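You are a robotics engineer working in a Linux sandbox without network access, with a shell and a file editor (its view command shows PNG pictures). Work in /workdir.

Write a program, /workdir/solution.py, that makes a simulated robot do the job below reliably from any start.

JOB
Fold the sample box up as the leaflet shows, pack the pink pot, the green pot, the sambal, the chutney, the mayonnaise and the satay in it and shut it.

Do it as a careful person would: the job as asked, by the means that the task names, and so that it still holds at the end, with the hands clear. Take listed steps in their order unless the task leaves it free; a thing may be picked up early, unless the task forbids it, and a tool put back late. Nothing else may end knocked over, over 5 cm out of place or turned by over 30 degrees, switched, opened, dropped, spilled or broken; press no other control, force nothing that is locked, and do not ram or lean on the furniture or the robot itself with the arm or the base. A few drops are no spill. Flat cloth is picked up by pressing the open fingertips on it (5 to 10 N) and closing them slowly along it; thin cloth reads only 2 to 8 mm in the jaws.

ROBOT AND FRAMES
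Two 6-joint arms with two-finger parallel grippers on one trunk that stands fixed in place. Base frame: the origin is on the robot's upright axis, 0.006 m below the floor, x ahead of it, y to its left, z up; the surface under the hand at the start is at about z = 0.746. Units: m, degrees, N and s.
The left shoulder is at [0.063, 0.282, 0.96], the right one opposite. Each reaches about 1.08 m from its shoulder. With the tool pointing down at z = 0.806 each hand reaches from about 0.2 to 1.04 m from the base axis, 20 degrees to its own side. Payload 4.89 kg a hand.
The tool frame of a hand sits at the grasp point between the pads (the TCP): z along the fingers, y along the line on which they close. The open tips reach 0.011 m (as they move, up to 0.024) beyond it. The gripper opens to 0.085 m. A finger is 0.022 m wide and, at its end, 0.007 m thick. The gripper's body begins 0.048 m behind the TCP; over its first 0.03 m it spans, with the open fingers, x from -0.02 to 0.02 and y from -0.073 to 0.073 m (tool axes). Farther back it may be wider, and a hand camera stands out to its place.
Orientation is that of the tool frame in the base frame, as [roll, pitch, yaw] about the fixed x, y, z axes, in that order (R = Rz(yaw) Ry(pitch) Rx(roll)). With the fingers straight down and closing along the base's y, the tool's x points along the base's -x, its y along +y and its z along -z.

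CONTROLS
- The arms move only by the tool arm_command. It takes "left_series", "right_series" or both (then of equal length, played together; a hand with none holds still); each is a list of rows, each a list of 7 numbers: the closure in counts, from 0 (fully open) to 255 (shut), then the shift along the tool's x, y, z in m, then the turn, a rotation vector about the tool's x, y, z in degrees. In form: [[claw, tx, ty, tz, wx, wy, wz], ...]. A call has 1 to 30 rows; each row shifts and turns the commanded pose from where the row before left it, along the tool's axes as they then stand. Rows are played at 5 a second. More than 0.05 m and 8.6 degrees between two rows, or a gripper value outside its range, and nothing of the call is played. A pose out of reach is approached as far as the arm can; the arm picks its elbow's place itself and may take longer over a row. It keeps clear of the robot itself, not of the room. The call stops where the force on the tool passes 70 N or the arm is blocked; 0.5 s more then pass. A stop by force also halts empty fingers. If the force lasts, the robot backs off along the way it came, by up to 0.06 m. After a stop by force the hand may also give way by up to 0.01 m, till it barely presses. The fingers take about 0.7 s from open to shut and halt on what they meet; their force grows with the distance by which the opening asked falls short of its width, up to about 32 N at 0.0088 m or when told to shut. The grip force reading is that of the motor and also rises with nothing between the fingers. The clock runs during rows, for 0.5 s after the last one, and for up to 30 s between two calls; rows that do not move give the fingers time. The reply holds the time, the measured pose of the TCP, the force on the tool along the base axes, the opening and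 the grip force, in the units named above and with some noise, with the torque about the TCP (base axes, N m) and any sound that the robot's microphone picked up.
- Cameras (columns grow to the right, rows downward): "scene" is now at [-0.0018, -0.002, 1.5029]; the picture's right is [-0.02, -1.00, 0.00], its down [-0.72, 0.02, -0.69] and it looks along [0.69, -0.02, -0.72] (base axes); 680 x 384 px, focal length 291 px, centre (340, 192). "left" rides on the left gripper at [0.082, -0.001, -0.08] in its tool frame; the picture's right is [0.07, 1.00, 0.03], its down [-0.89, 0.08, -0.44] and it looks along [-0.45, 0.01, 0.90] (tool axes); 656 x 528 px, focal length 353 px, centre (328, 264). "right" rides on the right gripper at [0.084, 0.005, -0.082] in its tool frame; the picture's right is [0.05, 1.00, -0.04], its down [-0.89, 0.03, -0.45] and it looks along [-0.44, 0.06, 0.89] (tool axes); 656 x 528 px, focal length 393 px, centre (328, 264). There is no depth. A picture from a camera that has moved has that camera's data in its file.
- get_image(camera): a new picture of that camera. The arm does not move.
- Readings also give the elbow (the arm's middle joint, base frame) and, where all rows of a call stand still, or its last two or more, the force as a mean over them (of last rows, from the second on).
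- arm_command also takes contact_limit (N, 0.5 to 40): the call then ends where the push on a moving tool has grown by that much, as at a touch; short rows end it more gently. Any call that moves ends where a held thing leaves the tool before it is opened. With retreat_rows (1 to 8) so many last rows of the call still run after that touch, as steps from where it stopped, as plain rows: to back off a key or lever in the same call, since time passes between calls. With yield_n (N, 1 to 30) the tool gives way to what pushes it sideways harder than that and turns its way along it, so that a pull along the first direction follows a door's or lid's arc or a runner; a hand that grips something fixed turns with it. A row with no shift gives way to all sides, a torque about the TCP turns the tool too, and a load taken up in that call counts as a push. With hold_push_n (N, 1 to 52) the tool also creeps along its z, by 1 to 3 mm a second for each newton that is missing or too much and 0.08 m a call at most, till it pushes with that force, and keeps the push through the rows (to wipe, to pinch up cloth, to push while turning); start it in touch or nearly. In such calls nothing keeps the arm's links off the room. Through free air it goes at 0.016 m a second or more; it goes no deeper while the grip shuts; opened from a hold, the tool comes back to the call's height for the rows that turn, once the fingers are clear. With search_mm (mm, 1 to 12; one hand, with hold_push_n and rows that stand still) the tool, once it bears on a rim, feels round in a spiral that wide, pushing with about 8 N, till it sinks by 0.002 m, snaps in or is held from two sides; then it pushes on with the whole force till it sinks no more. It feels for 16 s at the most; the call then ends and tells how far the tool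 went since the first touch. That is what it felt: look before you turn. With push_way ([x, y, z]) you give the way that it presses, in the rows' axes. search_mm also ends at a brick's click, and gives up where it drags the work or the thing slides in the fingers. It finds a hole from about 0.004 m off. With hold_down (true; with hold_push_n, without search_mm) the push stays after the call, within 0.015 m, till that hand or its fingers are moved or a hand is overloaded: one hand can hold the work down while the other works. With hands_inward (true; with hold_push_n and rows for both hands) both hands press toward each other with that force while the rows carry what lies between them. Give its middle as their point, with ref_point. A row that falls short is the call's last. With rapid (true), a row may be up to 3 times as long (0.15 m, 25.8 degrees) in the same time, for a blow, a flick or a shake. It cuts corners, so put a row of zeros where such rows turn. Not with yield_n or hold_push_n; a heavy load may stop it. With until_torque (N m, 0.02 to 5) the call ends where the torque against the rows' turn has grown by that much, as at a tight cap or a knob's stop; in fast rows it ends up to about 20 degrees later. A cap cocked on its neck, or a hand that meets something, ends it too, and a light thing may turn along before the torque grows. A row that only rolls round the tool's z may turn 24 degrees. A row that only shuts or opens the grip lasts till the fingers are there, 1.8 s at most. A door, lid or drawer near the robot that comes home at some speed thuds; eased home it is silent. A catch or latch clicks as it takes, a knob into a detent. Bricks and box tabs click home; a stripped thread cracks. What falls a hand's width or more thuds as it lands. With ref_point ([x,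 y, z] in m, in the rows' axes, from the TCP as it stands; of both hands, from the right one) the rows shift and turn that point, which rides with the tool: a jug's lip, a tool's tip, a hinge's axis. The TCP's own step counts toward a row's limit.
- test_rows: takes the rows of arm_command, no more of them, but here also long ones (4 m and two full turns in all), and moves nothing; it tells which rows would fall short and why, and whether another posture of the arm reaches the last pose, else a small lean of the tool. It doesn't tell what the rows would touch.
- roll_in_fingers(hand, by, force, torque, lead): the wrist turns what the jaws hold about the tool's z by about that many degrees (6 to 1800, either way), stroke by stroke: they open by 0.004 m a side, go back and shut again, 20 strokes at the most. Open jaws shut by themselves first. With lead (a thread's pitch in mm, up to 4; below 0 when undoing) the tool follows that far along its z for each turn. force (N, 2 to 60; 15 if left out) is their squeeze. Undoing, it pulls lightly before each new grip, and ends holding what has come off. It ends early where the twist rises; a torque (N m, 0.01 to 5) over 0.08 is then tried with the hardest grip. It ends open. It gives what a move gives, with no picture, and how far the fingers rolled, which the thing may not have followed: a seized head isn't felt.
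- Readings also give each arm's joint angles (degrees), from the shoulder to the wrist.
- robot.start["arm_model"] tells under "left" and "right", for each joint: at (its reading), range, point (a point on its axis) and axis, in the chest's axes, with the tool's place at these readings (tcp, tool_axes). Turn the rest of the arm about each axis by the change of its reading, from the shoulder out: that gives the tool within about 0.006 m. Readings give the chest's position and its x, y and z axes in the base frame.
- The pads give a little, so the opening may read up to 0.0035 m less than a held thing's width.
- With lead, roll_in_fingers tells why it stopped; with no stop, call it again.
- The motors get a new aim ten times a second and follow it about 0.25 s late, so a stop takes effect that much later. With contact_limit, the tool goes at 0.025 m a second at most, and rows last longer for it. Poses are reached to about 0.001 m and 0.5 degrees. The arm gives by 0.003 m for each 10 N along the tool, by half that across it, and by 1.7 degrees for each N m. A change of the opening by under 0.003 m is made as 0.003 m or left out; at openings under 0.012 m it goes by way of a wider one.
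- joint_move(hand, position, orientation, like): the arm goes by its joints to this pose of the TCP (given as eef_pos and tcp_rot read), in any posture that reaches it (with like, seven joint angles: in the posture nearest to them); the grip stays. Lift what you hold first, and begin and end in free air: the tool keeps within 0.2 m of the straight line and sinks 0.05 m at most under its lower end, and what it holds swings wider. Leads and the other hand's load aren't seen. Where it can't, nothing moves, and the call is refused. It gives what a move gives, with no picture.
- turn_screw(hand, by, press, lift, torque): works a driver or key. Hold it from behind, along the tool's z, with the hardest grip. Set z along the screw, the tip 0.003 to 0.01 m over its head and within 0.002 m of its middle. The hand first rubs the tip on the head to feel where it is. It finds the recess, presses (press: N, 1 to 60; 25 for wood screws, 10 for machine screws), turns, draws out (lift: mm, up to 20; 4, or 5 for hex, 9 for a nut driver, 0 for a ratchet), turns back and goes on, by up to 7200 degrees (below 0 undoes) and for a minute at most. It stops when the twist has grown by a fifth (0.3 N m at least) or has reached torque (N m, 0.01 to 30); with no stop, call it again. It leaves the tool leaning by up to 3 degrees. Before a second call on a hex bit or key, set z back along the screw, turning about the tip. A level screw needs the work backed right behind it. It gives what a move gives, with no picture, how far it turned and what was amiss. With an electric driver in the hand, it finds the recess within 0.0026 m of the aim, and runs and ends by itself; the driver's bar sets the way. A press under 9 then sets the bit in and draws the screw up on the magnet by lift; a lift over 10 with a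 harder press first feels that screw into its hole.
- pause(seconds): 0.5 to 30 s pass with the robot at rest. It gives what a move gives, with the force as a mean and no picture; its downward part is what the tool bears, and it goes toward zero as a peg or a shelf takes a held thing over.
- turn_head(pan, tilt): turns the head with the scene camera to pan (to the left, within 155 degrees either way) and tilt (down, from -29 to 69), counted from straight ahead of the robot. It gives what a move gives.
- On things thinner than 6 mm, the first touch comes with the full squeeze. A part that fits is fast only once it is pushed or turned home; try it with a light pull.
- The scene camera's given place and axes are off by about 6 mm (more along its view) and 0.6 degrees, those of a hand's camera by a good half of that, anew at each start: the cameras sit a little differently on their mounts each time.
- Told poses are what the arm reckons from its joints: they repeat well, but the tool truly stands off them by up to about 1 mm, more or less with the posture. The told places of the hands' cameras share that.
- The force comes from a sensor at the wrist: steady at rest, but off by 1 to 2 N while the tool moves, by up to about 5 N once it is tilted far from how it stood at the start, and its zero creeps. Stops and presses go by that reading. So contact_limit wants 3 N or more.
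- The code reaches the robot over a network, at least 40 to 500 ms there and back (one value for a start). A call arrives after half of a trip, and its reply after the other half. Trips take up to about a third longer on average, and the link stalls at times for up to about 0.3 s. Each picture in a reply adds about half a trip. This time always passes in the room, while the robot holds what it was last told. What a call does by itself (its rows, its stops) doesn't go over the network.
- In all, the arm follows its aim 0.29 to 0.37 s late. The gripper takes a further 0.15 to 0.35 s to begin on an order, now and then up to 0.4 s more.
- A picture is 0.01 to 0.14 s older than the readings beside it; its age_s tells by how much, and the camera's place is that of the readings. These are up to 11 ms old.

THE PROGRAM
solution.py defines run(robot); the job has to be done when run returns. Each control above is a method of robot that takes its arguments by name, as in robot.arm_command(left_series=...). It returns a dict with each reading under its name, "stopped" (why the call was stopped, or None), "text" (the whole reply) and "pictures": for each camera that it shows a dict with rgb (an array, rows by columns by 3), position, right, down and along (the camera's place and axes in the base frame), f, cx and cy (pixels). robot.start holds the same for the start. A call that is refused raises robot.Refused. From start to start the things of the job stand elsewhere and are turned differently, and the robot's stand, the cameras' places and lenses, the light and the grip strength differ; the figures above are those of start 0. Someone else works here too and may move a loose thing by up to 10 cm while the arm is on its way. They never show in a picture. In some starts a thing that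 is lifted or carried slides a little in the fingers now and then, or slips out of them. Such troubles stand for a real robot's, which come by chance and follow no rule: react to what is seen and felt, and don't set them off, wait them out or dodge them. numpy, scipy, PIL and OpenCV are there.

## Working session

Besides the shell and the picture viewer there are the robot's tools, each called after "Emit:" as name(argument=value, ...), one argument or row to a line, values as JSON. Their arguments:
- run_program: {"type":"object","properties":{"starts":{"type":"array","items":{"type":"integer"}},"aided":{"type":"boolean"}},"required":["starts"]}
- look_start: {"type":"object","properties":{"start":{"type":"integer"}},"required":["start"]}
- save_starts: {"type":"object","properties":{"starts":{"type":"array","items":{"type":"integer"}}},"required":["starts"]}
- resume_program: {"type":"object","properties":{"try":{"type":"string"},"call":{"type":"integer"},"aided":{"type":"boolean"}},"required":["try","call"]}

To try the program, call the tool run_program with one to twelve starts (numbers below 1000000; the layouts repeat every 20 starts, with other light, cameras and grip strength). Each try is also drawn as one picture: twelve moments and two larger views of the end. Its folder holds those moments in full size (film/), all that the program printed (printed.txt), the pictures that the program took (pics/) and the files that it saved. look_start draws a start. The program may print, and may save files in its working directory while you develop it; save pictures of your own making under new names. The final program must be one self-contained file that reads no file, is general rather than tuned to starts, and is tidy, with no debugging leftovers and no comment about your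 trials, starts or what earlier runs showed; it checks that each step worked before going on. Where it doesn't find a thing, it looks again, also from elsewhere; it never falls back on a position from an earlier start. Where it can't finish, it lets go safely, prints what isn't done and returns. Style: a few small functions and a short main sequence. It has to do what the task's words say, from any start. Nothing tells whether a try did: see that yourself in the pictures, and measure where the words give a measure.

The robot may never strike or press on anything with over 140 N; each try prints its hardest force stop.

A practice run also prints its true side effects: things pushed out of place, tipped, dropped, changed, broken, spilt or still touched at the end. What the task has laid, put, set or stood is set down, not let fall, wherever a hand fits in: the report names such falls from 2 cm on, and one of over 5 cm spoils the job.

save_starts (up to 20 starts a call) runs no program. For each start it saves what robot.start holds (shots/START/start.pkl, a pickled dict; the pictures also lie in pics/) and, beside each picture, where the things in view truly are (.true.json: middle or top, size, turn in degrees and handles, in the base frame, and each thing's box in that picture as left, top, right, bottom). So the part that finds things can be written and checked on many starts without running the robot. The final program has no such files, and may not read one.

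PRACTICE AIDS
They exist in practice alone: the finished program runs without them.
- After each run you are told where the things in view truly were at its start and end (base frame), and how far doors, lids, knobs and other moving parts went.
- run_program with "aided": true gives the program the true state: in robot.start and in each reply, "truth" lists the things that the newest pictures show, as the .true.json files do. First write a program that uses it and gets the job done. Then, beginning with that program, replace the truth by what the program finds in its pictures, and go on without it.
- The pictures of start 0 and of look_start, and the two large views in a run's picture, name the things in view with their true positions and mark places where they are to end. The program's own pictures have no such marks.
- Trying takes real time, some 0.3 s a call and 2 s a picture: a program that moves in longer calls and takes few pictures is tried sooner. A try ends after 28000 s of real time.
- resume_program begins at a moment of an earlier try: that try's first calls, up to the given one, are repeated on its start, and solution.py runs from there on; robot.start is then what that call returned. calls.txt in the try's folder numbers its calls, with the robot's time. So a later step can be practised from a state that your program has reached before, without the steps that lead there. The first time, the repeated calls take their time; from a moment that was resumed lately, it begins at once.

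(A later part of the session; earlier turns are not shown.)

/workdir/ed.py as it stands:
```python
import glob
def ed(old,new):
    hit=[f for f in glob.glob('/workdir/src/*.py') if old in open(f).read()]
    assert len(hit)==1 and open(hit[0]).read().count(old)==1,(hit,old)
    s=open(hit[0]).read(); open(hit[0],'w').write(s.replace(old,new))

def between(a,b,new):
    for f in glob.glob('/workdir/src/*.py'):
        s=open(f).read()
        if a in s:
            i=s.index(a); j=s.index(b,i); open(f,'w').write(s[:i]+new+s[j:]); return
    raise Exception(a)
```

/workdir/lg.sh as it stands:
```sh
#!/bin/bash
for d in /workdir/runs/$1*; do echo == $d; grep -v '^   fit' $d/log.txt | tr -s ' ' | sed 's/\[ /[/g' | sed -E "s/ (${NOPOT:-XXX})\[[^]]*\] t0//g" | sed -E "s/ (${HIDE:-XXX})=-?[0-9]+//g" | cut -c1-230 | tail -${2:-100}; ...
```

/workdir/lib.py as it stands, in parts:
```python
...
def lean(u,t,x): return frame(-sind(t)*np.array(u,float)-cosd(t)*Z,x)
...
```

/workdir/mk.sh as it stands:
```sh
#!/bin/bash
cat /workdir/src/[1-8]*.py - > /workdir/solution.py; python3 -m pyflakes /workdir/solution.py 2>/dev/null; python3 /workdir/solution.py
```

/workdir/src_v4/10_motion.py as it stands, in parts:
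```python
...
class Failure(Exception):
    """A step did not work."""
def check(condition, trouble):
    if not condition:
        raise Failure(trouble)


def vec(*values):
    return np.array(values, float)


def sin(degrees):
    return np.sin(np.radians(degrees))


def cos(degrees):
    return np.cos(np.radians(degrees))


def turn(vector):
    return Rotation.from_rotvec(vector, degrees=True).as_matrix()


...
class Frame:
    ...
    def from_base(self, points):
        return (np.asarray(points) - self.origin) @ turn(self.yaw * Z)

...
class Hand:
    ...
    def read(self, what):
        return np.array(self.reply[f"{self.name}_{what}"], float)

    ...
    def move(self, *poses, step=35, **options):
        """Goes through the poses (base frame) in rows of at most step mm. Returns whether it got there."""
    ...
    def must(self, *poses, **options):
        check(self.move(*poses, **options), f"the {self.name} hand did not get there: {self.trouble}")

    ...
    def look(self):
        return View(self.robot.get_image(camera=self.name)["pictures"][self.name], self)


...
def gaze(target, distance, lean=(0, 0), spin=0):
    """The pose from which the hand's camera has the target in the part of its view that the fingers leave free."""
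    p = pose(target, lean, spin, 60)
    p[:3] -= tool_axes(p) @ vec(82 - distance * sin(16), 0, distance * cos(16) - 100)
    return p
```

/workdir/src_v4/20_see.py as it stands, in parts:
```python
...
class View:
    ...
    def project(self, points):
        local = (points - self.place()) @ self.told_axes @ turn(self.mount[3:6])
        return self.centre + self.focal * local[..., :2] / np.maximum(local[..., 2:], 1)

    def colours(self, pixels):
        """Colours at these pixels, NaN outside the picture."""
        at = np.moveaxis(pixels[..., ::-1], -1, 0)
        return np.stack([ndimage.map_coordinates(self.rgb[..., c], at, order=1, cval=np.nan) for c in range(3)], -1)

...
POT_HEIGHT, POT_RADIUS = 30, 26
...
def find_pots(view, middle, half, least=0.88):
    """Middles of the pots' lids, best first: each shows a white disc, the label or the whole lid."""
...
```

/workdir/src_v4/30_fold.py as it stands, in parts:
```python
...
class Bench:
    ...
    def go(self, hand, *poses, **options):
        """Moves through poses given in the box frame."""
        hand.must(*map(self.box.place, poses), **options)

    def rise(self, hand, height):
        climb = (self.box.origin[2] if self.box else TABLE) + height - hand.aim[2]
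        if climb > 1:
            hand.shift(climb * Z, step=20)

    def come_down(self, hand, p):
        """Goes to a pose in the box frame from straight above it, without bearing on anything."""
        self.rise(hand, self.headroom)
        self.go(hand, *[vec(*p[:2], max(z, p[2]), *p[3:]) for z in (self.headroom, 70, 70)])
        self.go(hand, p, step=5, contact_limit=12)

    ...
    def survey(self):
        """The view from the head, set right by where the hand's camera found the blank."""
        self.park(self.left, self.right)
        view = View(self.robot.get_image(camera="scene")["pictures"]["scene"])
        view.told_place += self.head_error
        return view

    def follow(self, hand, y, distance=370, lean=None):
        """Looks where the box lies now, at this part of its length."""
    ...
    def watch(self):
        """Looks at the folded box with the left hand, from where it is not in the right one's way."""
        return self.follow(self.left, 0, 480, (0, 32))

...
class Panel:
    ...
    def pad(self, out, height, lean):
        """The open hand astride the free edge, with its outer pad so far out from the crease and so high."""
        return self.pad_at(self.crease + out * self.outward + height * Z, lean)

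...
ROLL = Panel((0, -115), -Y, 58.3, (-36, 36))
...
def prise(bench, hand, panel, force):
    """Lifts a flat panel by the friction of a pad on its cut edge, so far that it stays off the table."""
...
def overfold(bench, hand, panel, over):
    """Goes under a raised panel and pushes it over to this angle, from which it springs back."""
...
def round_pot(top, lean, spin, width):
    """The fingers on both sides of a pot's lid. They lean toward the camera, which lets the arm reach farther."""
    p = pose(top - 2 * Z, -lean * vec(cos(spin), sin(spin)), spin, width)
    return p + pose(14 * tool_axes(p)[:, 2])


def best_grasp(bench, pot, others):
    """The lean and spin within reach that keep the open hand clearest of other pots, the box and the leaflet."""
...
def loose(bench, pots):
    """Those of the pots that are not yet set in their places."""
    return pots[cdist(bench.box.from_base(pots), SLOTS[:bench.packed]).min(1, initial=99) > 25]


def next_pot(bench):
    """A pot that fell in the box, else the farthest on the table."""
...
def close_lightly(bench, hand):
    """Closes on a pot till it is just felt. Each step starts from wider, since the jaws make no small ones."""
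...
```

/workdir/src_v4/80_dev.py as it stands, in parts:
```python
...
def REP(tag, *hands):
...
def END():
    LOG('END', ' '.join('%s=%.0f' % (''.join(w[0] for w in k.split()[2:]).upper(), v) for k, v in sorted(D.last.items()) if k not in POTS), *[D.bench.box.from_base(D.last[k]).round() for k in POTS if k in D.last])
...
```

```bash
cd /workdir && python3 - <<'E'
from ed import ed, between
ed("from scipy.optimize import least_squares", "from scipy.optimize import least_squares, linear_sum_assignment")
ed("POT_HEIGHT, POT_RADIUS = 30, 26\n", '''POT_HEIGHT, POT_RADIUS = 30, 26
LID_COLOURS = {"pink pot": (0.93, 0.47, 0.7), "green pot": (0.5, 0.7, 0.39), "sambal": (0.83, 0.35, 0.32),
               "chutney": (0.97, 0.84, 0.41), "mayonnaise": (1, 1, 1), "satay": (0.59, 0.42, 0.32)}
''')
ed("def find_leaflet(view, table):", '''def lid_colours(view, pots):
    """The colour of each lid's rim, measured against its white label."""
    circle = np.array([(cos(angle), sin(angle), 0) for angle in range(0, 360, 10)])
    label, rim = (view.colours(view.project(pots[:, None] + radius * circle)) + 10 for radius in (13, 20.5))
    return np.nanmedian(rim, 1) / np.nanpercentile(label, 70, axis=1)


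def tint(colours):
    """Hue and brightness, which a blurred or pale picture changes little."""
    logs = np.log(colours)
    chroma = logs - logs.mean(1, keepdims=True)
    return np.c_[chroma / np.sqrt((chroma ** 2).sum(1, keepdims=True) + 0.01), logs[:, 0]]


def find_leaflet(view, table):''')
ed("self.packed, self.pot_widths = 0, []", "self.filled, self.pot_widths = np.zeros(len(SLOTS), bool), []")
between("def prise(bench, hand, panel, force):", "def overfold(", '''def prise(bench, hand, panel, force):
    """Lifts a flat panel by the friction of a pad on its cut edge, so far that it stays off the table."""
    edge, push, low = panel.length, 8, -1
    bench.come_down(hand, panel.pad(edge + 6, 8, 7))
    in_the_air = hand.read("wrist_force")
    for _ in range(2):  # till the pad bears lightly on the table
        bench.go(hand, *[panel.pad(edge + 6, low, 7)] * 3, step=3)
        REP(" table %.1f %.1f" % (low, (hand.read("wrist_force") - in_the_air)[2]))  #DEV
        low += np.clip(((hand.read("wrist_force") - in_the_air)[2] - 3.5) / 3, -1.2, 1.2)
    bench.go(hand, panel.pad(edge + 6, low, 7), panel.pad(edge - push, low, 7), step=3)
    push += np.clip((force - hand.read("wrist_force") @ turn(bench.box.yaw * Z) @ panel.outward) / 1.5, 0, 6)
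    bench.go(hand, panel.pad(edge - push, low, 7), step=3)
    REP(" pushed %.1f" % low, hand)  #DEV
    arc = [panel.pad(edge * cos(a) - push - a / 20, edge * sin(a) + low, 7 + a / 4) for a in range(4, 53, 4)]
    bench.go(hand, *arc, step=4)
    REP(" lifted", hand)  #DEV
    bench.go(hand, panel.pad(edge + 6, 0.7 * edge, 20), panel.pad(edge + 6, 2, 20), step=8)


''')
ed("    prise(bench, hand, ROLL, 15)", "    prise(bench, hand, ROLL, 16)")
ed('''    pots = pots_on_table(bench)
    bench.follow(hand, 60)''', '''    pots = pots_on_table(bench, bench.survey())
    bench.follow(hand, 60)''')
between("SLOTS = np.array(", "def round_pot(", '''# The pots' places, the one with most room for a leaning hand first, and points on the outside of the open hand.
SLOTS = np.array([(x, y, 3 + POT_HEIGHT) for x, y in ((60, 34), (0, 34), (60, -32), (-60, 34), (0, -32), (-60, -32))])
OPEN_HAND = np.array([(i * x, j * y, -up) for i in (-1, 0, 1) for j in (-1, 1) for x, y, up in
                      ((11, 40, 0), (11, 47, 18), (11, 47, 33), (15, 58, 55), (20, 68, 80), (35, 45, 120))])


def pots_on_table(bench, view):
    return find_pots(view, vec(700, -50, bench.box.origin[2]), 450)


def pots_in_box(bench, view):
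    pots = find_pots(view, bench.box.origin + 3 * Z, 110)
    return pots[(abs(bench.box.from_base(pots)[:, :2]) < (90, 70)).all(1)]


''')
between("def loose(bench, pots):", "def close_lightly(", '''def loose(bench, pots):
    """Those of the pots that are not yet set in their places."""
    return pots[cdist(bench.box.from_base(pots), SLOTS[bench.filled]).min(1, initial=99) > 25]


def pot_due(bench, view, pots):
    """Shares the names that are left among the loose pots, by colour; returns the pot that is next, or None."""
    pots, due = loose(bench, pots), list(LID_COLOURS.values())[bench.filled.sum():]
    if not len(pots):
        return None
    names, seen = linear_sum_assignment(cdist(tint(due), tint(lid_colours(view, pots)), "sqeuclidean"))
    return pots[seen[0]] if names[0] == 0 else None


def find_next_pot(bench):
    """Looks in the box, where it may have fallen, then from the head, then with the hand all over the table."""
    view = bench.watch()
    pot = pot_due(bench, view, pots_in_box(bench, view))
    if pot is None:
        view = bench.survey()
        pot = pot_due(bench, view, pots_on_table(bench, view))
    for x, y in ((500, -100), (800, -100), (800, -330), (500, -330), (450, 120), (760, 120)):
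        if pot is None:
            bench.right.move(gaze((x, y, bench.box.origin[2]), 380, (0, -10)))
            view = bench.right.look()
            pot = pot_due(bench, view, pots_on_table(bench, view))
    check(pot is not None, "the pot is nowhere to be seen")
    return pot


def pick_up(bench, pot):
    """Closes in till the pot is seen between the fingers, or twice at one place, and grips it. Returns the lean."""
    hand = bench.right
    for attempt in range(4):
        bench.rise(hand, 110)
        hand.move(gaze(pot, 290, (-12, -8), 30))
        view = hand.look()
        pots = find_pots(view, pot - POT_HEIGHT * Z, 160)
        last, pot = pot, pot_due(bench, view, pots)
        check(pot is not None, "the pot is gone from its place")
        grasp = best_grasp(bench, pot, pots[(pots != pot).any(1)])
        hand.move(round_pot(pot + 100 * Z, *grasp, 66))
        hand.must(round_pot(pot + 45 * Z, *grasp, 66))
        near = find_pots(hand.look(), pot - POT_HEIGHT * Z, 12, least=0.68)
        REP("hover %s %s %s" % (grasp, pot, near - pot), hand)  #DEV
        if len(near) or (attempt and np.linalg.norm(pot - last) < 6):
            pot = near[0] if len(near) else pot
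            hand.must(round_pot(pot + 25 * Z, *grasp, 66), round_pot(pot, *grasp, 66), step=5, contact_limit=6)
            close_lightly(bench, hand)
            return grasp[0]
    raise Failure("the pot is not under the hand")


''')
ed('''    hand = bench.right
    bench.watch()
    place = round_pot(SLOTS[bench.packed], lean''', '''    hand, slot = bench.right, np.flatnonzero(~bench.filled)[0 if lean else -1]
    bench.watch()
    place = round_pot(SLOTS[slot], lean''')
ed('''    pots = bench.box.from_base(pots_in_box(bench))
    check(cdist(pots, SLOTS[[bench.packed]]).min(initial=99) < 15, "a pot does not stand in its place")
    bench.packed += 1''', '''    pots = bench.box.from_base(pots_in_box(bench, bench.watch()))
    check(cdist(pots, SLOTS[[slot]]).min(initial=99) < 15, "the pot does not stand in its place")
    bench.filled[slot] = True''')
ed("next_pot(bench)))", "find_next_pot(bench)))")
ed("len(pots_in_box(bench)) ==", "len(pots_in_box(bench, bench.watch())) ==")
ed("the fingers missed a pot", "the fingers missed the pot")
ed("a pot did not get down", "the pot did not get down")
E
./mk.sh </dev/null
```

```text
(no output)
```

```bash
cd /workdir && python3 - <<'E'
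from ed import ed, between
between("def pot_due(", "def find_next_pot(", '''def pot_due(bench, view, pots, last_seen=(0, 0, 0)):
    """Shares the names that are left among the loose pots, by colour; returns the pot that is next, or None."""
    pots, due = loose(bench, pots), list(LID_COLOURS.values())[bench.filled.sum():]
    if not len(pots):
        return None
    unlike = cdist(tint(due), tint(lid_colours(view, pots)), "sqeuclidean")
    unlike[0] -= np.linalg.norm(pots - last_seen, axis=1) < POT_RADIUS
    names, seen = linear_sum_assignment(unlike)
    return pots[seen[0]] if names[0] == 0 else None


''')
ed("last, pot = pot, pot_due(bench, view, pots)", "last, pot = pot, pot_due(bench, view, pots, pot)")
E
./mk.sh </dev/null
cat > sm.sh <<'E'
#!/bin/bash
for d in /workdir/runs/$1*; do echo == $d; grep -av '^   fit' $d/log.txt | tr -s ' ' | sed 's/\[ /[/g' > /tmp/l.txt
echo seen $(grep -aoE '(seen at|front up) [0-9]+' /tmp/l.txt | awk '{print $3}') grips $(grep -aE '^[0-9]+ grip' /tmp/l.txt | awk '{printf "%d ", $4}') $(grep -aoE 'hover \([0-9]+' /tmp/l.txt | sed 's/hover (/L/') $(grep -a ' down r' /tmp/l.txt | grep -aoE '(pin|gre|sam|chu|may|sat)\[' | tr -d '[')
grep -aE 'FAIL|END|passed its|blocked|thud|touch|crack' /tmp/l.txt | sed 's/\.0//g' | cut -c1-300; done
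E
```

```text
(no output)
```

Emit:
run_program(
  starts=[103,100,102,104,106,107,108,134],
  aided=true,
)

```text
start 103: the program ran to its end; ended at 1231 s after 492 calls; force stops 0; side effects: none; picture: runs/065_start103/film.png
truly, at the start (base frame, m): sample box middle [0.676, 0.171, 0.749], turned 0.0 degrees; pink pot middle [0.977, -0.02, 0.763], turned 19.0 degrees; sample box inside top [0.675, 0.173, 0.75], turned 0.0 degrees; green pot middle [0.78, -0.132, 0.763], turned -2.0 degrees; sambal middle [0.629, -0.135, 0.763], turned 170.0 degrees; chutney middle [0.583, -0.085, 0.763], turned 143.0 degrees; mayonnaise middle [0.849, -0.045, 0.763], turned 54.0 degrees; satay middle [0.88, -0.142, 0.763], turned 133.0 degrees; sample box left back ear middle [0.552, 0.273, 0.749], turned to 0.0 degrees (shut 90.0, open 0.0); sample box left lid wing middle [0.561, 0.374, 0.749], turned to 0.0 degrees (shut 90.0, open 0.0); sample box back wall middle [0.675, 0.274, 0.749], turned to -0.0 degrees (shut 90.0, open 0.0); sample box left side middle [0.552, 0.17, 0.749], turned to 0.0 degrees (shut 90.0, open 0.0); sample box lid middle [0.674, 0.372, 0.749], turned to 0.0 degrees (shut 90.0, open 0.0); top rail middle [0.837, -0.294, 0.753], turned 9.0 degrees; top rail middle [0.817, -0.232, 0.753], turned 1.0 degrees; sample box lid flap middle [0.674, 0.466, 0.749], turned to 0.0 degrees (shut 90.0, open 0.0)
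truly, at the end (base frame, m): sample box inside top [0.576, 0.113, 0.75], turned 4.0 degrees; sample box back wall middle [0.57, 0.193, 0.771], turned to 88.7 degrees (shut 90.0, open 0.0); sample box left lid wing middle [0.48, 0.108, 0.772], turned to 95.5 degrees (shut 90.0, open 0.0); sample box left side middle [0.474, 0.104, 0.771], turned to 89.5 degrees (shut 90.0, open 0.0); sample box lid middle [0.575, 0.117, 0.789], turned to 93.8 degrees (shut 90.0, open 0.0)
truly, parts that move: sample box left back ear turns from 90 (shut) to 0 (open) degrees: 0 at the start, -14.7 to 155.6 on the way, 89.5 at the end; sample box left lid wing turns from 90 (shut) to 0 (open) degrees: 0 at the start, 0 to 160.5 on the way, 95.5 at the end; sample box back wall turns from 90 (shut) to 0 (open) degrees: -0 at the start, -0.1 to 91.5 on the way, 88.7 at the end; sample box left side turns from 90 (shut) to 0 (open) degrees: 0 at the start, 0 to 141.4 on the way, 89.5 at the end; sample box lid turns from 90 (shut) to 0 (open) degrees: 0 at the start, 0 to 93.8 on the way, 93.8 at the end; sample box lid flap turns from 90 (shut) to 0 (open) degrees: 0 at the start, 0 to 106.5 on the way, 86 at the end; sample box right back ear turns from 90 (shut) to 0 (open) degrees: 0 at the start, -10.1 to 153.9 on the way, 89.4 at the end; sample box left front ear turns from 90 (shut) to 0 (open) degrees: -0 at the start, -14.7 to 137.6 on the way, 89.5 at the end

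start 100: the program ran to its end; ended at 1225 s after 510 calls; force stops 0; side effects: none; picture: runs/065_start100/film.png
truly, at the start (base frame, m): sample box middle [0.673, 0.187, 0.748], turned 16.0 degrees; pink pot middle [0.946, -0.086, 0.761], turned -31.0 degrees; sample box inside top [0.673, 0.188, 0.749], turned 16.0 degrees; green pot middle [0.73, -0.007, 0.761], turned 15.0 degrees; sambal middle [0.797, -0.04, 0.761], turned -141.0 degrees; chutney middle [0.545, -0.164, 0.761], turned 158.0 degrees; mayonnaise middle [0.706, -0.141, 0.761], turned -55.0 degrees; satay middle [0.542, -0.036, 0.761], turned 75.0 degrees; sample box back wall middle [0.644, 0.286, 0.748], turned to -0.0 degrees (shut 90.0, open 0.0); sample box lid middle [0.617, 0.38, 0.748], turned to 0.0 degrees (shut 90.0, open 0.0); sample box right back ear middle [0.763, 0.32, 0.748], turned to 0.0 degrees (shut 90.0, open 0.0); sample box right lid wing middle [0.725, 0.414, 0.748], turned to 0.0 degrees (shut 90.0, open 0.0); sample box left back ear middle [0.527, 0.251, 0.748], turned to 0.0 degrees (shut 90.0, open 0.0); sample box left lid wing middle [0.507, 0.351, 0.748], turned to 0.0 degrees (shut 90.0, open 0.0); sample box lid flap middle [0.591, 0.47, 0.748], turned to 0.0 degrees (shut 90.0, open 0.0); sample box right side middle [0.792, 0.221, 0.748], turned to 0.0 degrees (shut 90.0, open 0.0)
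truly, at the end (base frame, m): sample box inside top [0.573, 0.141, 0.749], turned 4.0 degrees; sample box back wall middle [0.568, 0.221, 0.77], turned to 89.3 degrees (shut 90.0, open 0.0); sample box left lid wing middle [0.477, 0.137, 0.771], turned to 93.3 degrees (shut 90.0, open 0.0); sample box left side middle [0.472, 0.133, 0.77], turned to 89.4 degrees (shut 90.0, open 0.0); sample box lid middle [0.573, 0.145, 0.788], turned to 93.1 degrees (shut 90.0, open 0.0); rack frame middle [0.745, -0.443, 0.774], turned -84.0 degrees
truly, parts that move: sample box back wall turns from 90 (shut) to 0 (open) degrees: -0 at the start, -0.5 to 91.6 on the way, 89.3 at the end; sample box lid turns from 90 (shut) to 0 (open) degrees: 0 at the start, 0 to 93.1 on the way, 93.1 at the end; sample box right back ear turns from 90 (shut) to 0 (open) degrees: 0 at the start, -11.4 to 154.2 on the way, 89.5 at the end; sample box right lid wing turns from 90 (shut) to 0 (open) degrees: 0 at the start, 0 to 154.7 on the way, 91.9 at the end; sample box left back ear turns from 90 (shut) to 0 (open) degrees: 0 at the start, -12.6 to 155.6 on the way, 89.5 at the end; sample box left lid wing turns from 90 (shut) to 0 (open) degrees: 0 at the start, 0 to 157 on the way, 93.3 at the end; sample box lid flap turns from 90 (shut) to 0 (open) degrees: 0 at the start, 0 to 108.6 on the way, 86.8 at the end; sample box right side turns from 90 (shut) to 0 (open) degrees: 0 at the start, 0 to 139.8 on the way, 89.2 at the end

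start 102: the program ran to its end; ended at 928 s after 354 calls; force stops 0; side effects: none; picture: runs/065_start102/film.png
truly, at the start (base frame, m): sample box middle [0.681, 0.31, 0.739], turned 27.0 degrees; pink pot middle [0.518, 0.046, 0.753], turned -111.0 degrees; sample box inside top [0.68, 0.312, 0.74], turned 27.0 degrees; green pot middle [0.801, -0.045, 0.753], turned -139.0 degrees; sambal middle [0.676, -0.072, 0.753], turned -158.0 degrees; chutney middle [0.905, -0.015, 0.753], turned 4.0 degrees; mayonnaise middle [0.561, -0.082, 0.753], turned -81.0 degrees; satay middle [0.704, 0.046, 0.753], turned 36.0 degrees; top rail middle [0.701, -0.198, 0.743], turned 0.0 degrees; top rail middle [0.7, -0.147, 0.743], turned 1.0 degrees; sample box left side middle [0.571, 0.254, 0.739], turned to 0.0 degrees (shut 90.0, open 0.0); sample box back wall middle [0.633, 0.402, 0.739], turned to -0.0 degrees (shut 90.0, open 0.0); rack frame middle [0.67, -0.39, 0.765], turned -93.0 degrees; peg cap middle [0.835, -0.256, 0.745], turned 82.0 degrees; sample box left back ear middle [0.524, 0.345, 0.739], turned to 0.0 degrees (shut 90.0, open 0.0); sample box front wall middle [0.728, 0.218, 0.739], turned to -0.0 degrees (shut 90.0, open 0.0)
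truly, at the end (base frame, m): sample box middle [0.57, 0.308, 0.739], turned 9.0 degrees; pink pot middle [0.518, 0.046, 0.753], turned -111.0 degrees; sample box inside top [0.569, 0.31, 0.74], turned 9.0 degrees; green pot middle [0.801, -0.045, 0.753], turned -139.0 degrees; sambal middle [0.676, -0.072, 0.753], turned -158.0 degrees; chutney middle [0.905, -0.015, 0.753], turned 4.0 degrees; mayonnaise middle [0.561, -0.082, 0.753], turned -81.0 degrees; satay middle [0.704, 0.046, 0.753], turned 36.0 degrees; sample box left back ear middle [0.478, 0.373, 0.763], turned to 90.1 degrees (shut 90.0, open 0.0); sample box left side middle [0.466, 0.292, 0.76], turned to 82.3 degrees (shut 90.0, open 0.0); sample box left lid wing middle [0.426, 0.492, 0.739], turned to 0.1 degrees (shut 90.0, open 0.0); sample box back wall middle [0.553, 0.41, 0.739], turned to -0.0 degrees (shut 90.0, open 0.0); sample box lid middle [0.538, 0.507, 0.739], turned to 0.0 degrees (shut 90.0, open 0.0); sample box right back ear middle [0.636, 0.398, 0.763], turned to 88.3 degrees (shut 90.0, open 0.0); sample box left front ear middle [0.505, 0.215, 0.764], turned to 80.9 degrees (shut 90.0, open 0.0); sample box lid flap middle [0.524, 0.599, 0.739], turned to 0.0 degrees (shut 90.0, open 0.0)
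truly, parts that move: sample box left side turns from 90 (shut) to 0 (open) degrees: 0 at the start, 0 to 138.9 on the way, 82.3 at the end; sample box back wall turns from 90 (shut) to 0 (open) degrees: -0 at the start, -0.1 to 0.2 on the way, -0 at the end; sample box left back ear turns from 90 (shut) to 0 (open) degrees: 0 at the start, -9.4 to 155.5 on the way, 90.1 at the end; sample box front wall turns from 90 (shut) to 0 (open) degrees: -0 at the start, -0.1 to 69.7 on the way, 10.4 at the end; sample box left lid wing turns from 90 (shut) to 0 (open) degrees: 0 at the start, 0 to 0.1 on the way, 0.1 at the end; sample box lid turns from 90 (shut) to 0 (open) degrees: 0 at the start, -0.2 to 0 on the way, 0 at the end; sample box lid flap turns from 90 (shut) to 0 (open) degrees: 0 at the start, 0 to 0 on the way, 0 at the end; sample box right lid wing turns from 90 (shut) to 0 (open) degrees: 0 at the start, 0 to 0 on the way, 0 at the end
roll the front wall: the front wall's tabs did not click home
roll the front wall: the front wall is not rolled over the ears
roll the front wall: the front wall is not rolled over the ears
roll the front wall: the front wall is not rolled over the ears
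Not done: roll the front wall, slide the box nearer, fold the back wall, fold up a lid flap, fold up a lid flap, fold up a lid flap, set the box on its floor, press the front wall home, pack a pot, pack a pot, pack a pot, pack a pot, pack a pot, pack a pot, count the pots, shut the lid

start 104: the program ran to its end; ended at 1168 s after 496 calls; force stops 0; side effects: none; picture: runs/065_start104/film.png
truly, at the start (base frame, m): sample box middle [0.602, 0.163, 0.751], turned 19.0 degrees; pink pot middle [0.63, -0.042, 0.765], turned 127.0 degrees; sample box inside top [0.601, 0.164, 0.753], turned 19.0 degrees; green pot middle [0.729, -0.132, 0.765], turned 140.0 degrees; sambal middle [0.62, -0.158, 0.765], turned 112.0 degrees; chutney middle [0.753, -0.066, 0.765], turned -78.0 degrees; mayonnaise middle [0.447, -0.023, 0.765], turned 29.0 degrees; satay middle [0.821, -0.192, 0.765], turned -104.0 degrees; top rail middle [0.647, -0.295, 0.756], turned -6.0 degrees; top rail middle [0.633, -0.227, 0.756], turned -8.0 degrees; peg cap middle [0.719, -0.441, 0.758], turned 93.0 degrees; rack frame middle [0.576, -0.486, 0.778], turned -87.0 degrees; peg cap middle [0.763, -0.382, 0.758], turned 101.0 degrees; sample box left side middle [0.485, 0.122, 0.751], turned to 0.0 degrees (shut 90.0, open 0.0); sample box left back ear middle [0.452, 0.219, 0.751], turned to 0.0 degrees (shut 90.0, open 0.0); sample box back wall middle [0.568, 0.26, 0.751], turned to -0.0 degrees (shut 90.0, open 0.0)
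truly, at the end (base frame, m): sample box inside top [0.574, 0.143, 0.753], turned 4.0 degrees; rack frame middle [0.576, -0.486, 0.778], turned -87.0 degrees; sample box back wall middle [0.569, 0.223, 0.773], turned to 87.8 degrees (shut 90.0, open 0.0); top rail middle [0.647, -0.295, 0.756], turned -6.0 degrees; sample box left lid wing middle [0.478, 0.139, 0.775], turned to 92.3 degrees (shut 90.0, open 0.0); sample box left side middle [0.473, 0.134, 0.773], turned to 89.5 degrees (shut 90.0, open 0.0); sample box lid middle [0.574, 0.148, 0.791], turned to 94.6 degrees (shut 90.0, open 0.0); top rail middle [0.633, -0.227, 0.756], turned -8.0 degrees; peg cap middle [0.719, -0.441, 0.758], turned 93.0 degrees
truly, parts that move: sample box left side turns from 90 (shut) to 0 (open) degrees: 0 at the start, 0 to 138 on the way, 89.5 at the end; sample box left back ear turns from 90 (shut) to 0 (open) degrees: 0 at the start, -7.6 to 154.1 on the way, 89.4 at the end; sample box back wall turns from 90 (shut) to 0 (open) degrees: -0 at the start, -0.1 to 90.6 on the way, 87.8 at the end; sample box lid flap turns from 90 (shut) to 0 (open) degrees: 0 at the start, 0 to 107.2 on the way, 85 at the end; sample box left lid wing turns from 90 (shut) to 0 (open) degrees: 0 at the start, 0 to 155.5 on the way, 92.3 at the end; sample box lid turns from 90 (shut) to 0 (open) degrees: 0 at the start, -0.1 to 94.6 on the way, 94.6 at the end; sample box right lid wing turns from 90 (shut) to 0 (open) degrees: 0 at the start, 0 to 155 on the way, 92 at the end; sample box front wall turns from 90 (shut) to 0 (open) degrees: -0 at the start, -0 to 90.7 on the way, 89.3 at the end

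start 106: the program ran to its end; ended at 1249 s after 502 calls; force stops 0; side effects: none; picture: runs/065_start106/film.png
truly, at the start (base frame, m): sample box middle [0.562, 0.142, 0.738], turned 9.0 degrees; pink pot middle [0.85, -0.188, 0.752], turned -179.0 degrees; sample box inside top [0.562, 0.143, 0.74], turned 9.0 degrees; green pot middle [0.699, -0.069, 0.752], turned 122.0 degrees; sambal middle [0.752, -0.162, 0.752], turned -129.0 degrees; chutney middle [0.535, -0.246, 0.752], turned -116.0 degrees; mayonnaise middle [0.626, -0.18, 0.752], turned -173.0 degrees; satay middle [0.494, -0.097, 0.752], turned 84.0 degrees; sample box right back ear middle [0.667, 0.262, 0.738], turned to 0.0 degrees (shut 90.0, open 0.0); sample box right side middle [0.684, 0.161, 0.738], turned to 0.0 degrees (shut 90.0, open 0.0); top rail middle [0.698, -0.374, 0.743], turned -1.0 degrees; sample box right lid wing middle [0.642, 0.361, 0.738], turned to 0.0 degrees (shut 90.0, open 0.0); top rail middle [0.662, -0.293, 0.743], turned 7.0 degrees; rack frame middle [0.649, -0.555, 0.765], turned -88.0 degrees; sample box back wall middle [0.546, 0.243, 0.738], turned to -0.0 degrees (shut 90.0, open 0.0); peg cap middle [0.799, -0.462, 0.745], turned 98.0 degrees
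truly, at the end (base frame, m): sample box inside top [0.575, 0.111, 0.74], turned 5.0 degrees; sample box back wall middle [0.568, 0.192, 0.76], turned to 87.5 degrees (shut 90.0, open 0.0); rack frame middle [0.649, -0.555, 0.765], turned -88.0 degrees; top rail middle [0.662, -0.293, 0.743], turned 7.0 degrees; top rail middle [0.698, -0.374, 0.743], turned -1.0 degrees; sample box left lid wing middle [0.478, 0.107, 0.762], turned to 91.1 degrees (shut 90.0, open 0.0); sample box lid middle [0.574, 0.116, 0.778], turned to 95.0 degrees (shut 90.0, open 0.0); sample box left side middle [0.473, 0.101, 0.76], turned to 89.6 degrees (shut 90.0, open 0.0)
truly, parts that move: sample box right back ear turns from 90 (shut) to 0 (open) degrees: 0 at the start, -5.9 to 156.3 on the way, 90 at the end; sample box right side turns from 90 (shut) to 0 (open) degrees: 0 at the start, 0 to 137.2 on the way, 89.3 at the end; sample box right lid wing turns from 90 (shut) to 0 (open) degrees: 0 at the start, 0 to 154.4 on the way, 91.7 at the end; sample box back wall turns from 90 (shut) to 0 (open) degrees: -0 at the start, -0 to 90.9 on the way, 87.5 at the end; sample box right front ear turns from 90 (shut) to 0 (open) degrees: -0 at the start, -5.9 to 138.8 on the way, 89.5 at the end; sample box lid turns from 90 (shut) to 0 (open) degrees: 0 at the start, -0.3 to 95 on the way, 95 at the end; sample box front wall turns from 90 (shut) to 0 (open) degrees: -0 at the start, -0 to 90.7 on the way, 89.3 at the end; sample box lid flap turns from 90 (shut) to 0 (open) degrees: 0 at the start, 0 to 107.9 on the way, 84.6 at the end

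start 107: the program ran to its end; ended at 1333 s after 502 calls; force stops 0; side effects: none; picture: runs/065_start107/film.png
truly, at the start (base frame, m): sample box middle [0.503, 0.216, 0.736], turned 23.0 degrees; pink pot middle [0.573, -0.024, 0.749], turned -4.0 degrees; sample box inside top [0.503, 0.218, 0.737], turned 23.0 degrees; green pot middle [0.368, -0.088, 0.749], turned 44.0 degrees; sambal middle [0.475, -0.086, 0.749], turned 111.0 degrees; chutney middle [0.724, -0.104, 0.749], turned 112.0 degrees; mayonnaise middle [0.41, 0.003, 0.749], turned -140.0 degrees; satay middle [0.67, 0.008, 0.749], turned -29.0 degrees; top rail middle [0.622, -0.178, 0.74], turned 1.0 degrees; top rail middle [0.629, -0.232, 0.74], turned -3.0 degrees; sample box right side middle [0.617, 0.263, 0.736], turned to 0.0 degrees (shut 90.0, open 0.0); sample box right front ear middle [0.657, 0.166, 0.736], turned to -0.0 degrees (shut 90.0, open 0.0); peg cap middle [0.748, -0.315, 0.742], turned 95.0 degrees; sample box front wall middle [0.543, 0.121, 0.736], turned to -0.0 degrees (shut 90.0, open 0.0); sample box right back ear middle [0.578, 0.358, 0.736], turned to 0.0 degrees (shut 90.0, open 0.0); sample box wall top middle [0.552, 0.098, 0.736], turned to -0.0 degrees (shut 90.0, open 0.0)
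truly, at the end (base frame, m): sample box inside top [0.576, 0.173, 0.737], turned 4.0 degrees; rack frame middle [0.605, -0.413, 0.762], turned -89.0 degrees; sample box back wall middle [0.571, 0.253, 0.757], turned to 87.2 degrees (shut 90.0, open 0.0); sample box left lid wing middle [0.48, 0.169, 0.759], turned to 92.3 degrees (shut 90.0, open 0.0); sample box left side middle [0.475, 0.164, 0.757], turned to 89.7 degrees (shut 90.0, open 0.0); sample box lid middle [0.576, 0.178, 0.775], turned to 95.2 degrees (shut 90.0, open 0.0); top rail middle [0.629, -0.232, 0.74], turned -3.0 degrees
truly, parts that move: sample box right side turns from 90 (shut) to 0 (open) degrees: 0 at the start, 0 to 136.9 on the way, 89.1 at the end; sample box right front ear turns from 90 (shut) to 0 (open) degrees: -0 at the start, -5.4 to 138.7 on the way, 89.5 at the end; sample box front wall turns from 90 (shut) to 0 (open) degrees: -0 at the start, -0 to 90.6 on the way, 89.3 at the end; sample box right back ear turns from 90 (shut) to 0 (open) degrees: 0 at the start, -5.3 to 155.1 on the way, 89.3 at the end; sample box wall top turns from 90 (shut) to 0 (open) degrees: -0 at the start, -0 to 97.9 on the way, 93.8 at the end; sample box lid turns from 90 (shut) to 0 (open) degrees: 0 at the start, -0.3 to 95.3 on the way, 95.2 at the end; sample box lid flap turns from 90 (shut) to 0 (open) degrees: 0 at the start, 0 to 106.9 on the way, 84.3 at the end; sample box inner wall turns from 90 (shut) to 0 (open) degrees: 0 at the start, -0.5 to 100 on the way, 85.3 at the end

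start 108: the program ran to its end; ended at 1179 s after 499 calls; force stops 0; side effects: none; picture: runs/065_start108/film.png
truly, at the start (base frame, m): sample box middle [0.718, 0.069, 0.751], turned 11.0 degrees; pink pot middle [0.635, -0.137, 0.765], turned 96.0 degrees; sample box inside top [0.718, 0.07, 0.753], turned 11.0 degrees; green pot middle [0.881, -0.25, 0.765], turned -13.0 degrees; sambal middle [0.593, -0.283, 0.765], turned -121.0 degrees; chutney middle [0.701, -0.252, 0.765], turned -84.0 degrees; mayonnaise middle [0.727, -0.172, 0.765], turned -108.0 degrees; satay middle [0.512, -0.211, 0.765], turned -118.0 degrees; sample box left back ear middle [0.578, 0.146, 0.751], turned to 0.0 degrees (shut 90.0, open 0.0); sample box left side middle [0.597, 0.045, 0.751], turned to 0.0 degrees (shut 90.0, open 0.0); sample box left lid wing middle [0.567, 0.247, 0.751], turned to 0.0 degrees (shut 90.0, open 0.0); sample box back wall middle [0.698, 0.17, 0.751], turned to -0.0 degrees (shut 90.0, open 0.0); sample box left front ear middle [0.618, -0.059, 0.751], turned to -0.0 degrees (shut 90.0, open 0.0); sample box lid middle [0.679, 0.266, 0.751], turned to 0.0 degrees (shut 90.0, open 0.0); top rail middle [0.691, -0.433, 0.756], turned -6.0 degrees; top rail middle [0.711, -0.38, 0.756], turned -7.0 degrees
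truly, at the end (base frame, m): sample box inside top [0.576, 0.108, 0.753], turned 4.0 degrees; sample box back wall middle [0.57, 0.189, 0.773], turned to 87.2 degrees (shut 90.0, open 0.0); top rail middle [0.691, -0.433, 0.756], turned -6.0 degrees; top rail middle [0.711, -0.38, 0.756], turned -7.0 degrees; rack frame middle [0.653, -0.614, 0.778], turned -96.0 degrees; sample box left lid wing middle [0.48, 0.104, 0.774], turned to 92.9 degrees (shut 90.0, open 0.0); sample box lid middle [0.576, 0.114, 0.791], turned to 95.2 degrees (shut 90.0, open 0.0); sample box left side middle [0.475, 0.099, 0.773], turned to 89.8 degrees (shut 90.0, open 0.0)
truly, parts that move: sample box left back ear turns from 90 (shut) to 0 (open) degrees: 0 at the start, -11.3 to 152.6 on the way, 89.3 at the end; sample box left side turns from 90 (shut) to 0 (open) degrees: 0 at the start, 0 to 139.8 on the way, 89.8 at the end; sample box left lid wing turns from 90 (shut) to 0 (open) degrees: 0 at the start, 0 to 157.2 on the way, 92.9 at the end; sample box back wall turns from 90 (shut) to 0 (open) degrees: -0 at the start, -0.1 to 91.2 on the way, 87.2 at the end; sample box left front ear turns from 90 (shut) to 0 (open) degrees: -0 at the start, -11.3 to 138.1 on the way, 89.5 at the end; sample box lid turns from 90 (shut) to 0 (open) degrees: 0 at the start, -0.3 to 95.3 on the way, 95.2 at the end; sample box front wall turns from 90 (shut) to 0 (open) degrees: -0 at the start, -0 to 90.7 on the way, 89.4 at the end; sample box wall top turns from 90 (shut) to 0 (open) degrees: -0 at the start, -0 to 98 on the way, 94.7 at the end

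start 134: the program ran to its end; ended at 1308 s after 504 calls; force stops 0; side effects: none; picture: runs/065_start134/film.png
truly, at the start (base frame, m): sample box middle [0.672, 0.16, 0.75], turned 1.0 degrees; pink pot middle [0.822, -0.095, 0.763], turned -72.0 degrees; sample box inside top [0.672, 0.162, 0.751], turned 1.0 degrees; green pot middle [0.902, -0.114, 0.763], turned 157.0 degrees; sambal middle [0.642, -0.106, 0.763], turned 38.0 degrees; chutney middle [0.565, -0.148, 0.763], turned -83.0 degrees; mayonnaise middle [0.915, 0.03, 0.763], turned 127.0 degrees; satay middle [0.731, -0.077, 0.763], turned -164.0 degrees; sample box left side middle [0.549, 0.158, 0.75], turned to 0.0 degrees (shut 90.0, open 0.0); sample box left back ear middle [0.547, 0.261, 0.75], turned to 0.0 degrees (shut 90.0, open 0.0); sample box back wall middle [0.67, 0.264, 0.75], turned to -0.0 degrees (shut 90.0, open 0.0); sample box left front ear middle [0.55, 0.053, 0.75], turned to -0.0 degrees (shut 90.0, open 0.0); sample box front wall middle [0.673, 0.057, 0.75], turned to -0.0 degrees (shut 90.0, open 0.0); sample box wall top middle [0.674, 0.032, 0.75], turned to -0.0 degrees (shut 90.0, open 0.0); sample box left lid wing middle [0.555, 0.363, 0.75], turned to 0.0 degrees (shut 90.0, open 0.0); sample box lid middle [0.669, 0.362, 0.75], turned to 0.0 degrees (shut 90.0, open 0.0)
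truly, at the end (base frame, m): sample box inside top [0.575, 0.112, 0.751], turned 4.0 degrees; sample box left back ear middle [0.493, 0.183, 0.771], turned to 89.5 degrees (shut 90.0, open 0.0); sample box back wall middle [0.569, 0.192, 0.771], turned to 89.4 degrees (shut 90.0, open 0.0); sample box left lid wing middle [0.48, 0.107, 0.773], turned to 94.0 degrees (shut 90.0, open 0.0); sample box left side middle [0.474, 0.103, 0.771], turned to 89.4 degrees (shut 90.0, open 0.0); sample box lid middle [0.575, 0.116, 0.789], turned to 93.1 degrees (shut 90.0, open 0.0)
truly, parts that move: sample box left side turns from 90 (shut) to 0 (open) degrees: 0 at the start, 0 to 139.3 on the way, 89.4 at the end; sample box left back ear turns from 90 (shut) to 0 (open) degrees: 0 at the start, -10.3 to 154.2 on the way, 89.5 at the end; sample box back wall turns from 90 (shut) to 0 (open) degrees: -0 at the start, -0.1 to 91.3 on the way, 89.4 at the end; sample box left front ear turns from 90 (shut) to 0 (open) degrees: -0 at the start, -10.3 to 137.4 on the way, 89.5 at the end; sample box front wall turns from 90 (shut) to 0 (open) degrees: -0 at the start, -0 to 93.5 on the way, 89.3 at the end; sample box wall top turns from 90 (shut) to 0 (open) degrees: -0 at the start, -0 to 98 on the way, 91.3 at the end; sample box left lid wing turns from 90 (shut) to 0 (open) degrees: 0 at the start, 0 to 158 on the way, 94 at the end; sample box lid turns from 90 (shut) to 0 (open) degrees: 0 at the start, -0.1 to 93.1 on the way, 93.1 at the end
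```

```bash
cd /workdir && ./sm.sh 065; export NOPOT='pin|gre|sam|chu|may|sat'; ./lg.sh 065_start102 400 | sed -n '/fold_in_a_front/,$p' | head -70 | cut -c1-170
```

```text
== /workdir/runs/065_start100
seen 84 83 92 90 78 74 48 39 65 95 94 4 89 grips 1 2 3 1 3 1 L14 L28 L0 L0 L0 L0 L0 pin gre sam chu may sat
END BW=91 FW=89 IW=88 LBE=89 LFE=89 LLW=93 LS=89 L=92 LF=88 RBE=89 RFE=89 RLW=92 RS=89 WT=92 [66, 33, 18] [-56, -33, 18] [5, -31, 18] [-55, 34, 18] [65, -32, 18] [3, 34, 18]
== /workdir/runs/065_start102
seen 83 84 92 88 80 70 50 grips
206 FAIL roll_the_front_wall: the front wall's tabs did not click home l[0 51 7] w0 F[0 1 41] r[55 -78 54] w0 F[0 0 0] e[1 1 0] RFE=77 RS=83
254 FAIL roll_the_front_wall: the front wall is not rolled over the ears l[0 51 7] w0 F[0 -1 38] r[-1 -81 15] w56 F[-1 1 0] e[0 -1 0] FW=10 IW=-0 WT=71
302 FAIL roll_the_front_wall: the front wall is not rolled over the ears l[1 51 7] w0 F[-2 1 40] r[1 -80 16] w56.8 F[0 1 0] e[1 0 0] FW=11 IW=-0 WT=72
350 FAIL roll_the_front_wall: the front wall is not rolled over the ears l[1 53 8] w0 F[-1 1 38] r[0 -81 16] w56.4 F[0 1 0] e[1 -1 0] FW=10 IW=-0 WT=72
END FW=10 IW=-0 LBE=90 LFE=81 LS=82 RBE=89 RFE=80 RS=91 WT=72 [-94, -252, 16] [171, -386, 16] [44, -393, 16] [279, -373, 16] [-72, -385, 16] [90, -281, 16]
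== /workdir/runs/065_start103
seen 84 83 92 90 78 74 52 39 64 97 96 5 90 grips 4 4 2 2 3 2 L28 L0 L0 L0 L0 L0 pin gre sam chu may sat
END BW=91 FW=89 IW=87 LBE=90 LFE=90 LLW=96 LS=88 L=94 LF=86 RBE=88 RFE=90 RLW=93 RS=89 WT=92 [59, 35, 19] [-58, -33, 19] [1, -33, 19] [-61, 32, 19] [60, -33, 19] [0, 33, 19]
== /workdir/runs/065_start104
seen 82 81 90 102 80 76 50 39 64 94 93 1 89 grips 2 1 1 1 2 2 L0 L0 L0 L0 L0 L0 pin gre sam chu may sat
END BW=88 FW=90 IW=87 LBE=89 LFE=89 LLW=92 LS=89 L=94 LF=86 RBE=88 RFE=89 RLW=92 RS=89 WT=93 [-58, -34, 18] [0, -34, 18] [-59, 33, 18] [60, -34, 18] [3, 33, 18] [61, 30, 18]
== /workdir/runs/065_start106
seen 84 81 90 92 78 74 51 39 64 93 93 6 89 grips 2 1 4 2 2 2 L0 L0 L0 L0 L0 L0 pin gre sam chu may sat
END BW=88 FW=90 IW=86 LBE=89 LFE=91 LLW=91 LS=90 L=95 LF=85 RBE=90 RFE=91 RLW=92 RS=89 WT=93 [-61, -31, 18] [-0, -31, 18] [-60, 33, 18] [60, -33, 18] [2, 35, 18] [59, 33, 18]
== /workdir/runs/065_start107
seen 84 82 92 90 78 76 51 39 64 94 95 4 89 grips 4 2 2 3 2 2 L0 L0 L0 L0 L0 L0 L0 pin gre sam chu may sat
END BW=87 FW=90 IW=85 LBE=89 LFE=89 LLW=93 LS=89 L=95 LF=84 RBE=89 RFE=89 RLW=93 RS=89 WT=94 [-59, -35, 18] [1, -35, 18] [-58, 31, 18] [61, -37, 18] [3, 31, 18] [63, 32, 18]
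== /workdir/runs/065_start108
seen 83 82 90 90 78 74 51 40 64 95 95 1 89 grips 4 2 2 3 3 4 L0 L0 L0 L0 L0 L0 pin gre sam chu may sat
END BW=87 FW=90 IW=84 LBE=89 LFE=89 LLW=93 LS=90 L=95 LF=84 RBE=89 RFE=89 RLW=93 RS=89 WT=95 [-60, -36, 18] [1, -36, 18] [-59, 30, 18] [62, -35, 18] [1, 30, 18] [62, 31, 18]
== /workdir/runs/065_start134
seen 83 83 92 92 76 78 53 39 65 96 94 7 90 grips 2 2 2 3 3 2 L0 L0 L0 L0 L21 L0 pin gre sam chu may sat
END BW=90 FW=90 IW=88 LBE=89 LFE=90 LLW=94 LS=89 L=92 LF=88 RBE=90 RFE=90 RLW=92 RS=89 WT=91 [-57, -31, 17] [3, -30, 17] [-57, 36, 17] [59, -31, 17] [65, 37, 17] [-0, 36, 17]
124 == fold_in_a_front_ear e[1 -1 0]
132 ear seen at 70 e[1 -1 0] RFE=80 RS=79
132 == fold_in_a_front_ear e[1 -1 0]
135 table -1.0 6.6 e[1 -1 0]
136 table 0.0 5.2 e[1 -1 0]
138 pushed 0.6 r[1 -142 4] w56.8 F[-1 -15 5] e[1 1 0]
139 lifted r[1 -114 56] w56.4 F[-1 -5 2] e[1 2 0] FW=2 IW=15 WT=51
143 front up 50 r[-9 -147 210] w60.0 F[-1 0 0] e[1 1 0]
143 == crease_the_front_wall e[1 1 0]
146 roof r[0 -50 50] w0.0 F[0 0 7] e[1 1 0] FW=69 IW=12 LFE=102 RFE=101 WT=91
150 ratchet l[-101 24 18] w2.9 F[1 0 0] e[0 1 1] LFE=89 LS=92 RFE=99 RS=89 WT=96
155 ratchet l[101 26 18] w2.9 F[0 1 0] e[0 2 1] FW=66 IW=11 LS=90 RFE=89 RS=92 WT=98
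164 hold l[0 50 7] w0.0 F[-1 -3 41] e[0 -1 0] FW=64
175 rock 0 r[1 -88 23] w15.6 F[0 -18 6] e[1 6 0] FW=5 IW=-1 LFE=87 RFE=87 WT=139
176 rock -6 r[1 -90 23] w14.1 F[0 -23 7] e[1 6 0] FW=-0 IW=-3 LFE=82 RFE=82
177 rock 0 r[1 -90 24] w11.6 F[-1 -23 7] e[2 7 0]
178 rock -6 r[1 -91 26] w11.6 F[-3 -25 12] e[2 7 0] IW=-8 RFE=80 WT=137
179 rock 0 r[1 -89 24] w11.2 F[-2 -22 8] e[2 7 0] IW=-5 RFE=81 WT=138
180 rock -6 r[1 -91 26] w11.2 F[-1 -26 12] e[2 7 0] IW=-8 RFE=80 WT=137
181 rock 0 r[1 -89 25] w11.2 F[-1 -23 9] e[2 7 0] IW=-5
182 rock -6 r[1 -91 27] w11.2 F[-1 -24 14] e[2 8 0] IW=-9
183 rock 0 r[1 -89 25] w10.8 F[-2 -22 8] e[2 8 0] IW=-5
184 rock -6 r[1 -91 27] w10.8 F[1 -26 13] e[2 8 0] IW=-9
185 rock 0 r[1 -89 25] w10.8 F[-1 -23 9] e[2 8 0] IW=-5
186 rock -6 r[1 -91 27] w10.8 F[0 -26 14] e[2 8 0] IW=-9
187 rock 0 r[1 -88 24] w10.8 F[0 -20 22] e[2 8 0] RFE=81 WT=141
188 rock 4 r[1 -87 23] w10.8 F[1 -18 20] e[2 8 0] IW=-7 RFE=83 WT=143
189 rock 8 r[1 -86 22] w10.8 F[-1 -16 16] e[2 8 0] IW=-5 LFE=85 RFE=85
190 rock 0 r[1 -88 24] w10.8 F[-3 -21 21] e[2 8 0] IW=-11 LFE=81 RFE=81
195 seat r[0 -77 29] w0.0 F[0 0 0] e[0 3 0] FW=15 IW=2 RFE=80 WT=86
200 seat r[-51 -78 38] w0.0 F[6 -3 18] e[-1 1 -1] FW=5 LS=92
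205 seat r[53 -77 33] w0.0 F[-8 0 10] e[1 1 0] FW=11 RS=90
206 FAIL roll_the_front_wall: the front wall's tabs did not click home l[0 51 7] w0.0 F[0 1 41] r[55 -78 54] w0.0 F[0 0 0] e[1 1 0] RFE=77 RS=83
215 hold l[0 51 7] w0.0 F[1 2 38] e[-1 0 0] LS=82
220 roof r[0 -51 48] w0.0 F[-1 0 0] e[-1 -1 0] FW=20
224 ratchet l[-101 25 19] w2.9 F[-1 0 0] e[-1 -1 0] FW=18 LFE=87 LS=92
229 ratchet l[101 27 19] w2.9 F[0 -1 0] e[0 -2 1] FW=16 LFE=81 LS=82 RFE=85 RS=91
238 hold l[1 51 7] w0.0 F[1 -1 38] e[0 -1 0] RFE=80
249 rock 0 r[-1 -81 22] w0.0 F[-1 0 -1] e[0 -1 0] FW=14 WT=78
250 rock 0 r[-1 -80 16] w0.0 F[-1 0 0] e[0 -1 0]
251 rock 4 r[0 -80 15] w0.0 F[0 0 0] e[0 -1 0]
252 rock 8 r[0 -80 15] w0.0 F[0 1 0] e[0 -1 0]
253 rock 0 r[-1 -80 15] w0.0 F[0 1 0] e[0 -1 0]
254 FAIL roll_the_front_wall: the front wall is not rolled over the ears l[0 51 7] w0.0 F[0 -1 38] r[-1 -81 15] w56.0 F[-1 1 0] e[0 -1 0] FW=10 IW=-0 WT=71
263 hold l[1 51 7] w0.0 F[1 -1 38] e[-1 -1 0] RS=83
268 roof r[1 -52 48] w0.0 F[0 1 0] e[0 -2 0] FW=20 IW=2 WT=86
272 ratchet l[-101 25 20] w2.9 F[-1 0 0] e[-1 -1 0] FW=18 LFE=87 LS=92
277 ratchet l[101 27 19] w2.9 F[-1 0 0] e[0 -2 1] FW=13 LFE=81 LS=82 RFE=83 RS=91
286 hold l[0 52 7] w0.0 F[-3 1 41] e[1 0 0] RFE=80
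297 rock 0 r[1 -80 22] w0.0 F[0 1 0] e[1 0 0] WT=79
298 rock 0 r[1 -81 16] w0.0 F[-1 1 0] e[1 0 0]
299 rock 4 r[0 -81 15] w0.0 F[0 1 0] e[1 0 0]
300 rock 8 r[1 -81 15] w0.0 F[0 1 0] e[1 0 0]
301 rock 0 r[0 -81 15] w0.0 F[0 1 0] e[1 0 0]
302 FAIL roll_the_front_wall: the front wall is not rolled over the ears l[1 51 7] w0.0 F[-2 1 40] r[1 -80 16] w56.8 F[0 1 0] e[1 0 0] FW=11 IW=-0 WT=72
311 hold l[0 52 7] w0.0 F[-2 -1 39] e[-2 -1 0] RS=83
316 roof r[0 -52 48] w0.0 F[0 1 0] e[0 -1 0] FW=20 IW=2 WT=86
320 ratchet l[-101 27 21] w2.9 F[-1 1 0] e[0 0 0] FW=18 LFE=87 LS=92
325 ratchet l[101 29 20] w2.9 F[-2 0 1] e[0 0 1] FW=14 LFE=81 LS=82 RFE=83 RS=91
334 hold l[1 53 8] w0.0 F[-2 2 38] e[1 -1 0] RFE=80
345 rock 0 r[0 -80 22] w0.0 F[0 1 0] e[1 -1 0] WT=79
346 rock 0 r[0 -81 15] w0.0 F[0 1 0] e[1 -1 0]
347 rock 4 r[0 -80 15] w0.0 F[0 0 0] e[1 -1 0]
348 rock 8 r[1 -81 15] w0.0 F[0 1 0] e[1 -1 0]
349 rock 0 r[0 -80 15] w0.0 F[0 1 0] e[1 -1 0]
350 FAIL roll_the_front_wall: the front wall is not rolled over the ears l[1 53 8] w0.0 F[-1 1 38] r[0 -81 16] w56.4 F[0 1 0] e[1 -1 0] FW=10 IW=-0 WT=72
END FW=10 IW=-0 LBE=90 LFE=81 LS=82 RBE=89 RFE=80 RS=91 WT=72 [-94.0, -252.0, 16.0] [171.0, -386.0, 16.0] [44.0, -393.0, 16.0] [279.0, -373.0, 16.0] [-72.0, -385.0, 16.0]
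```

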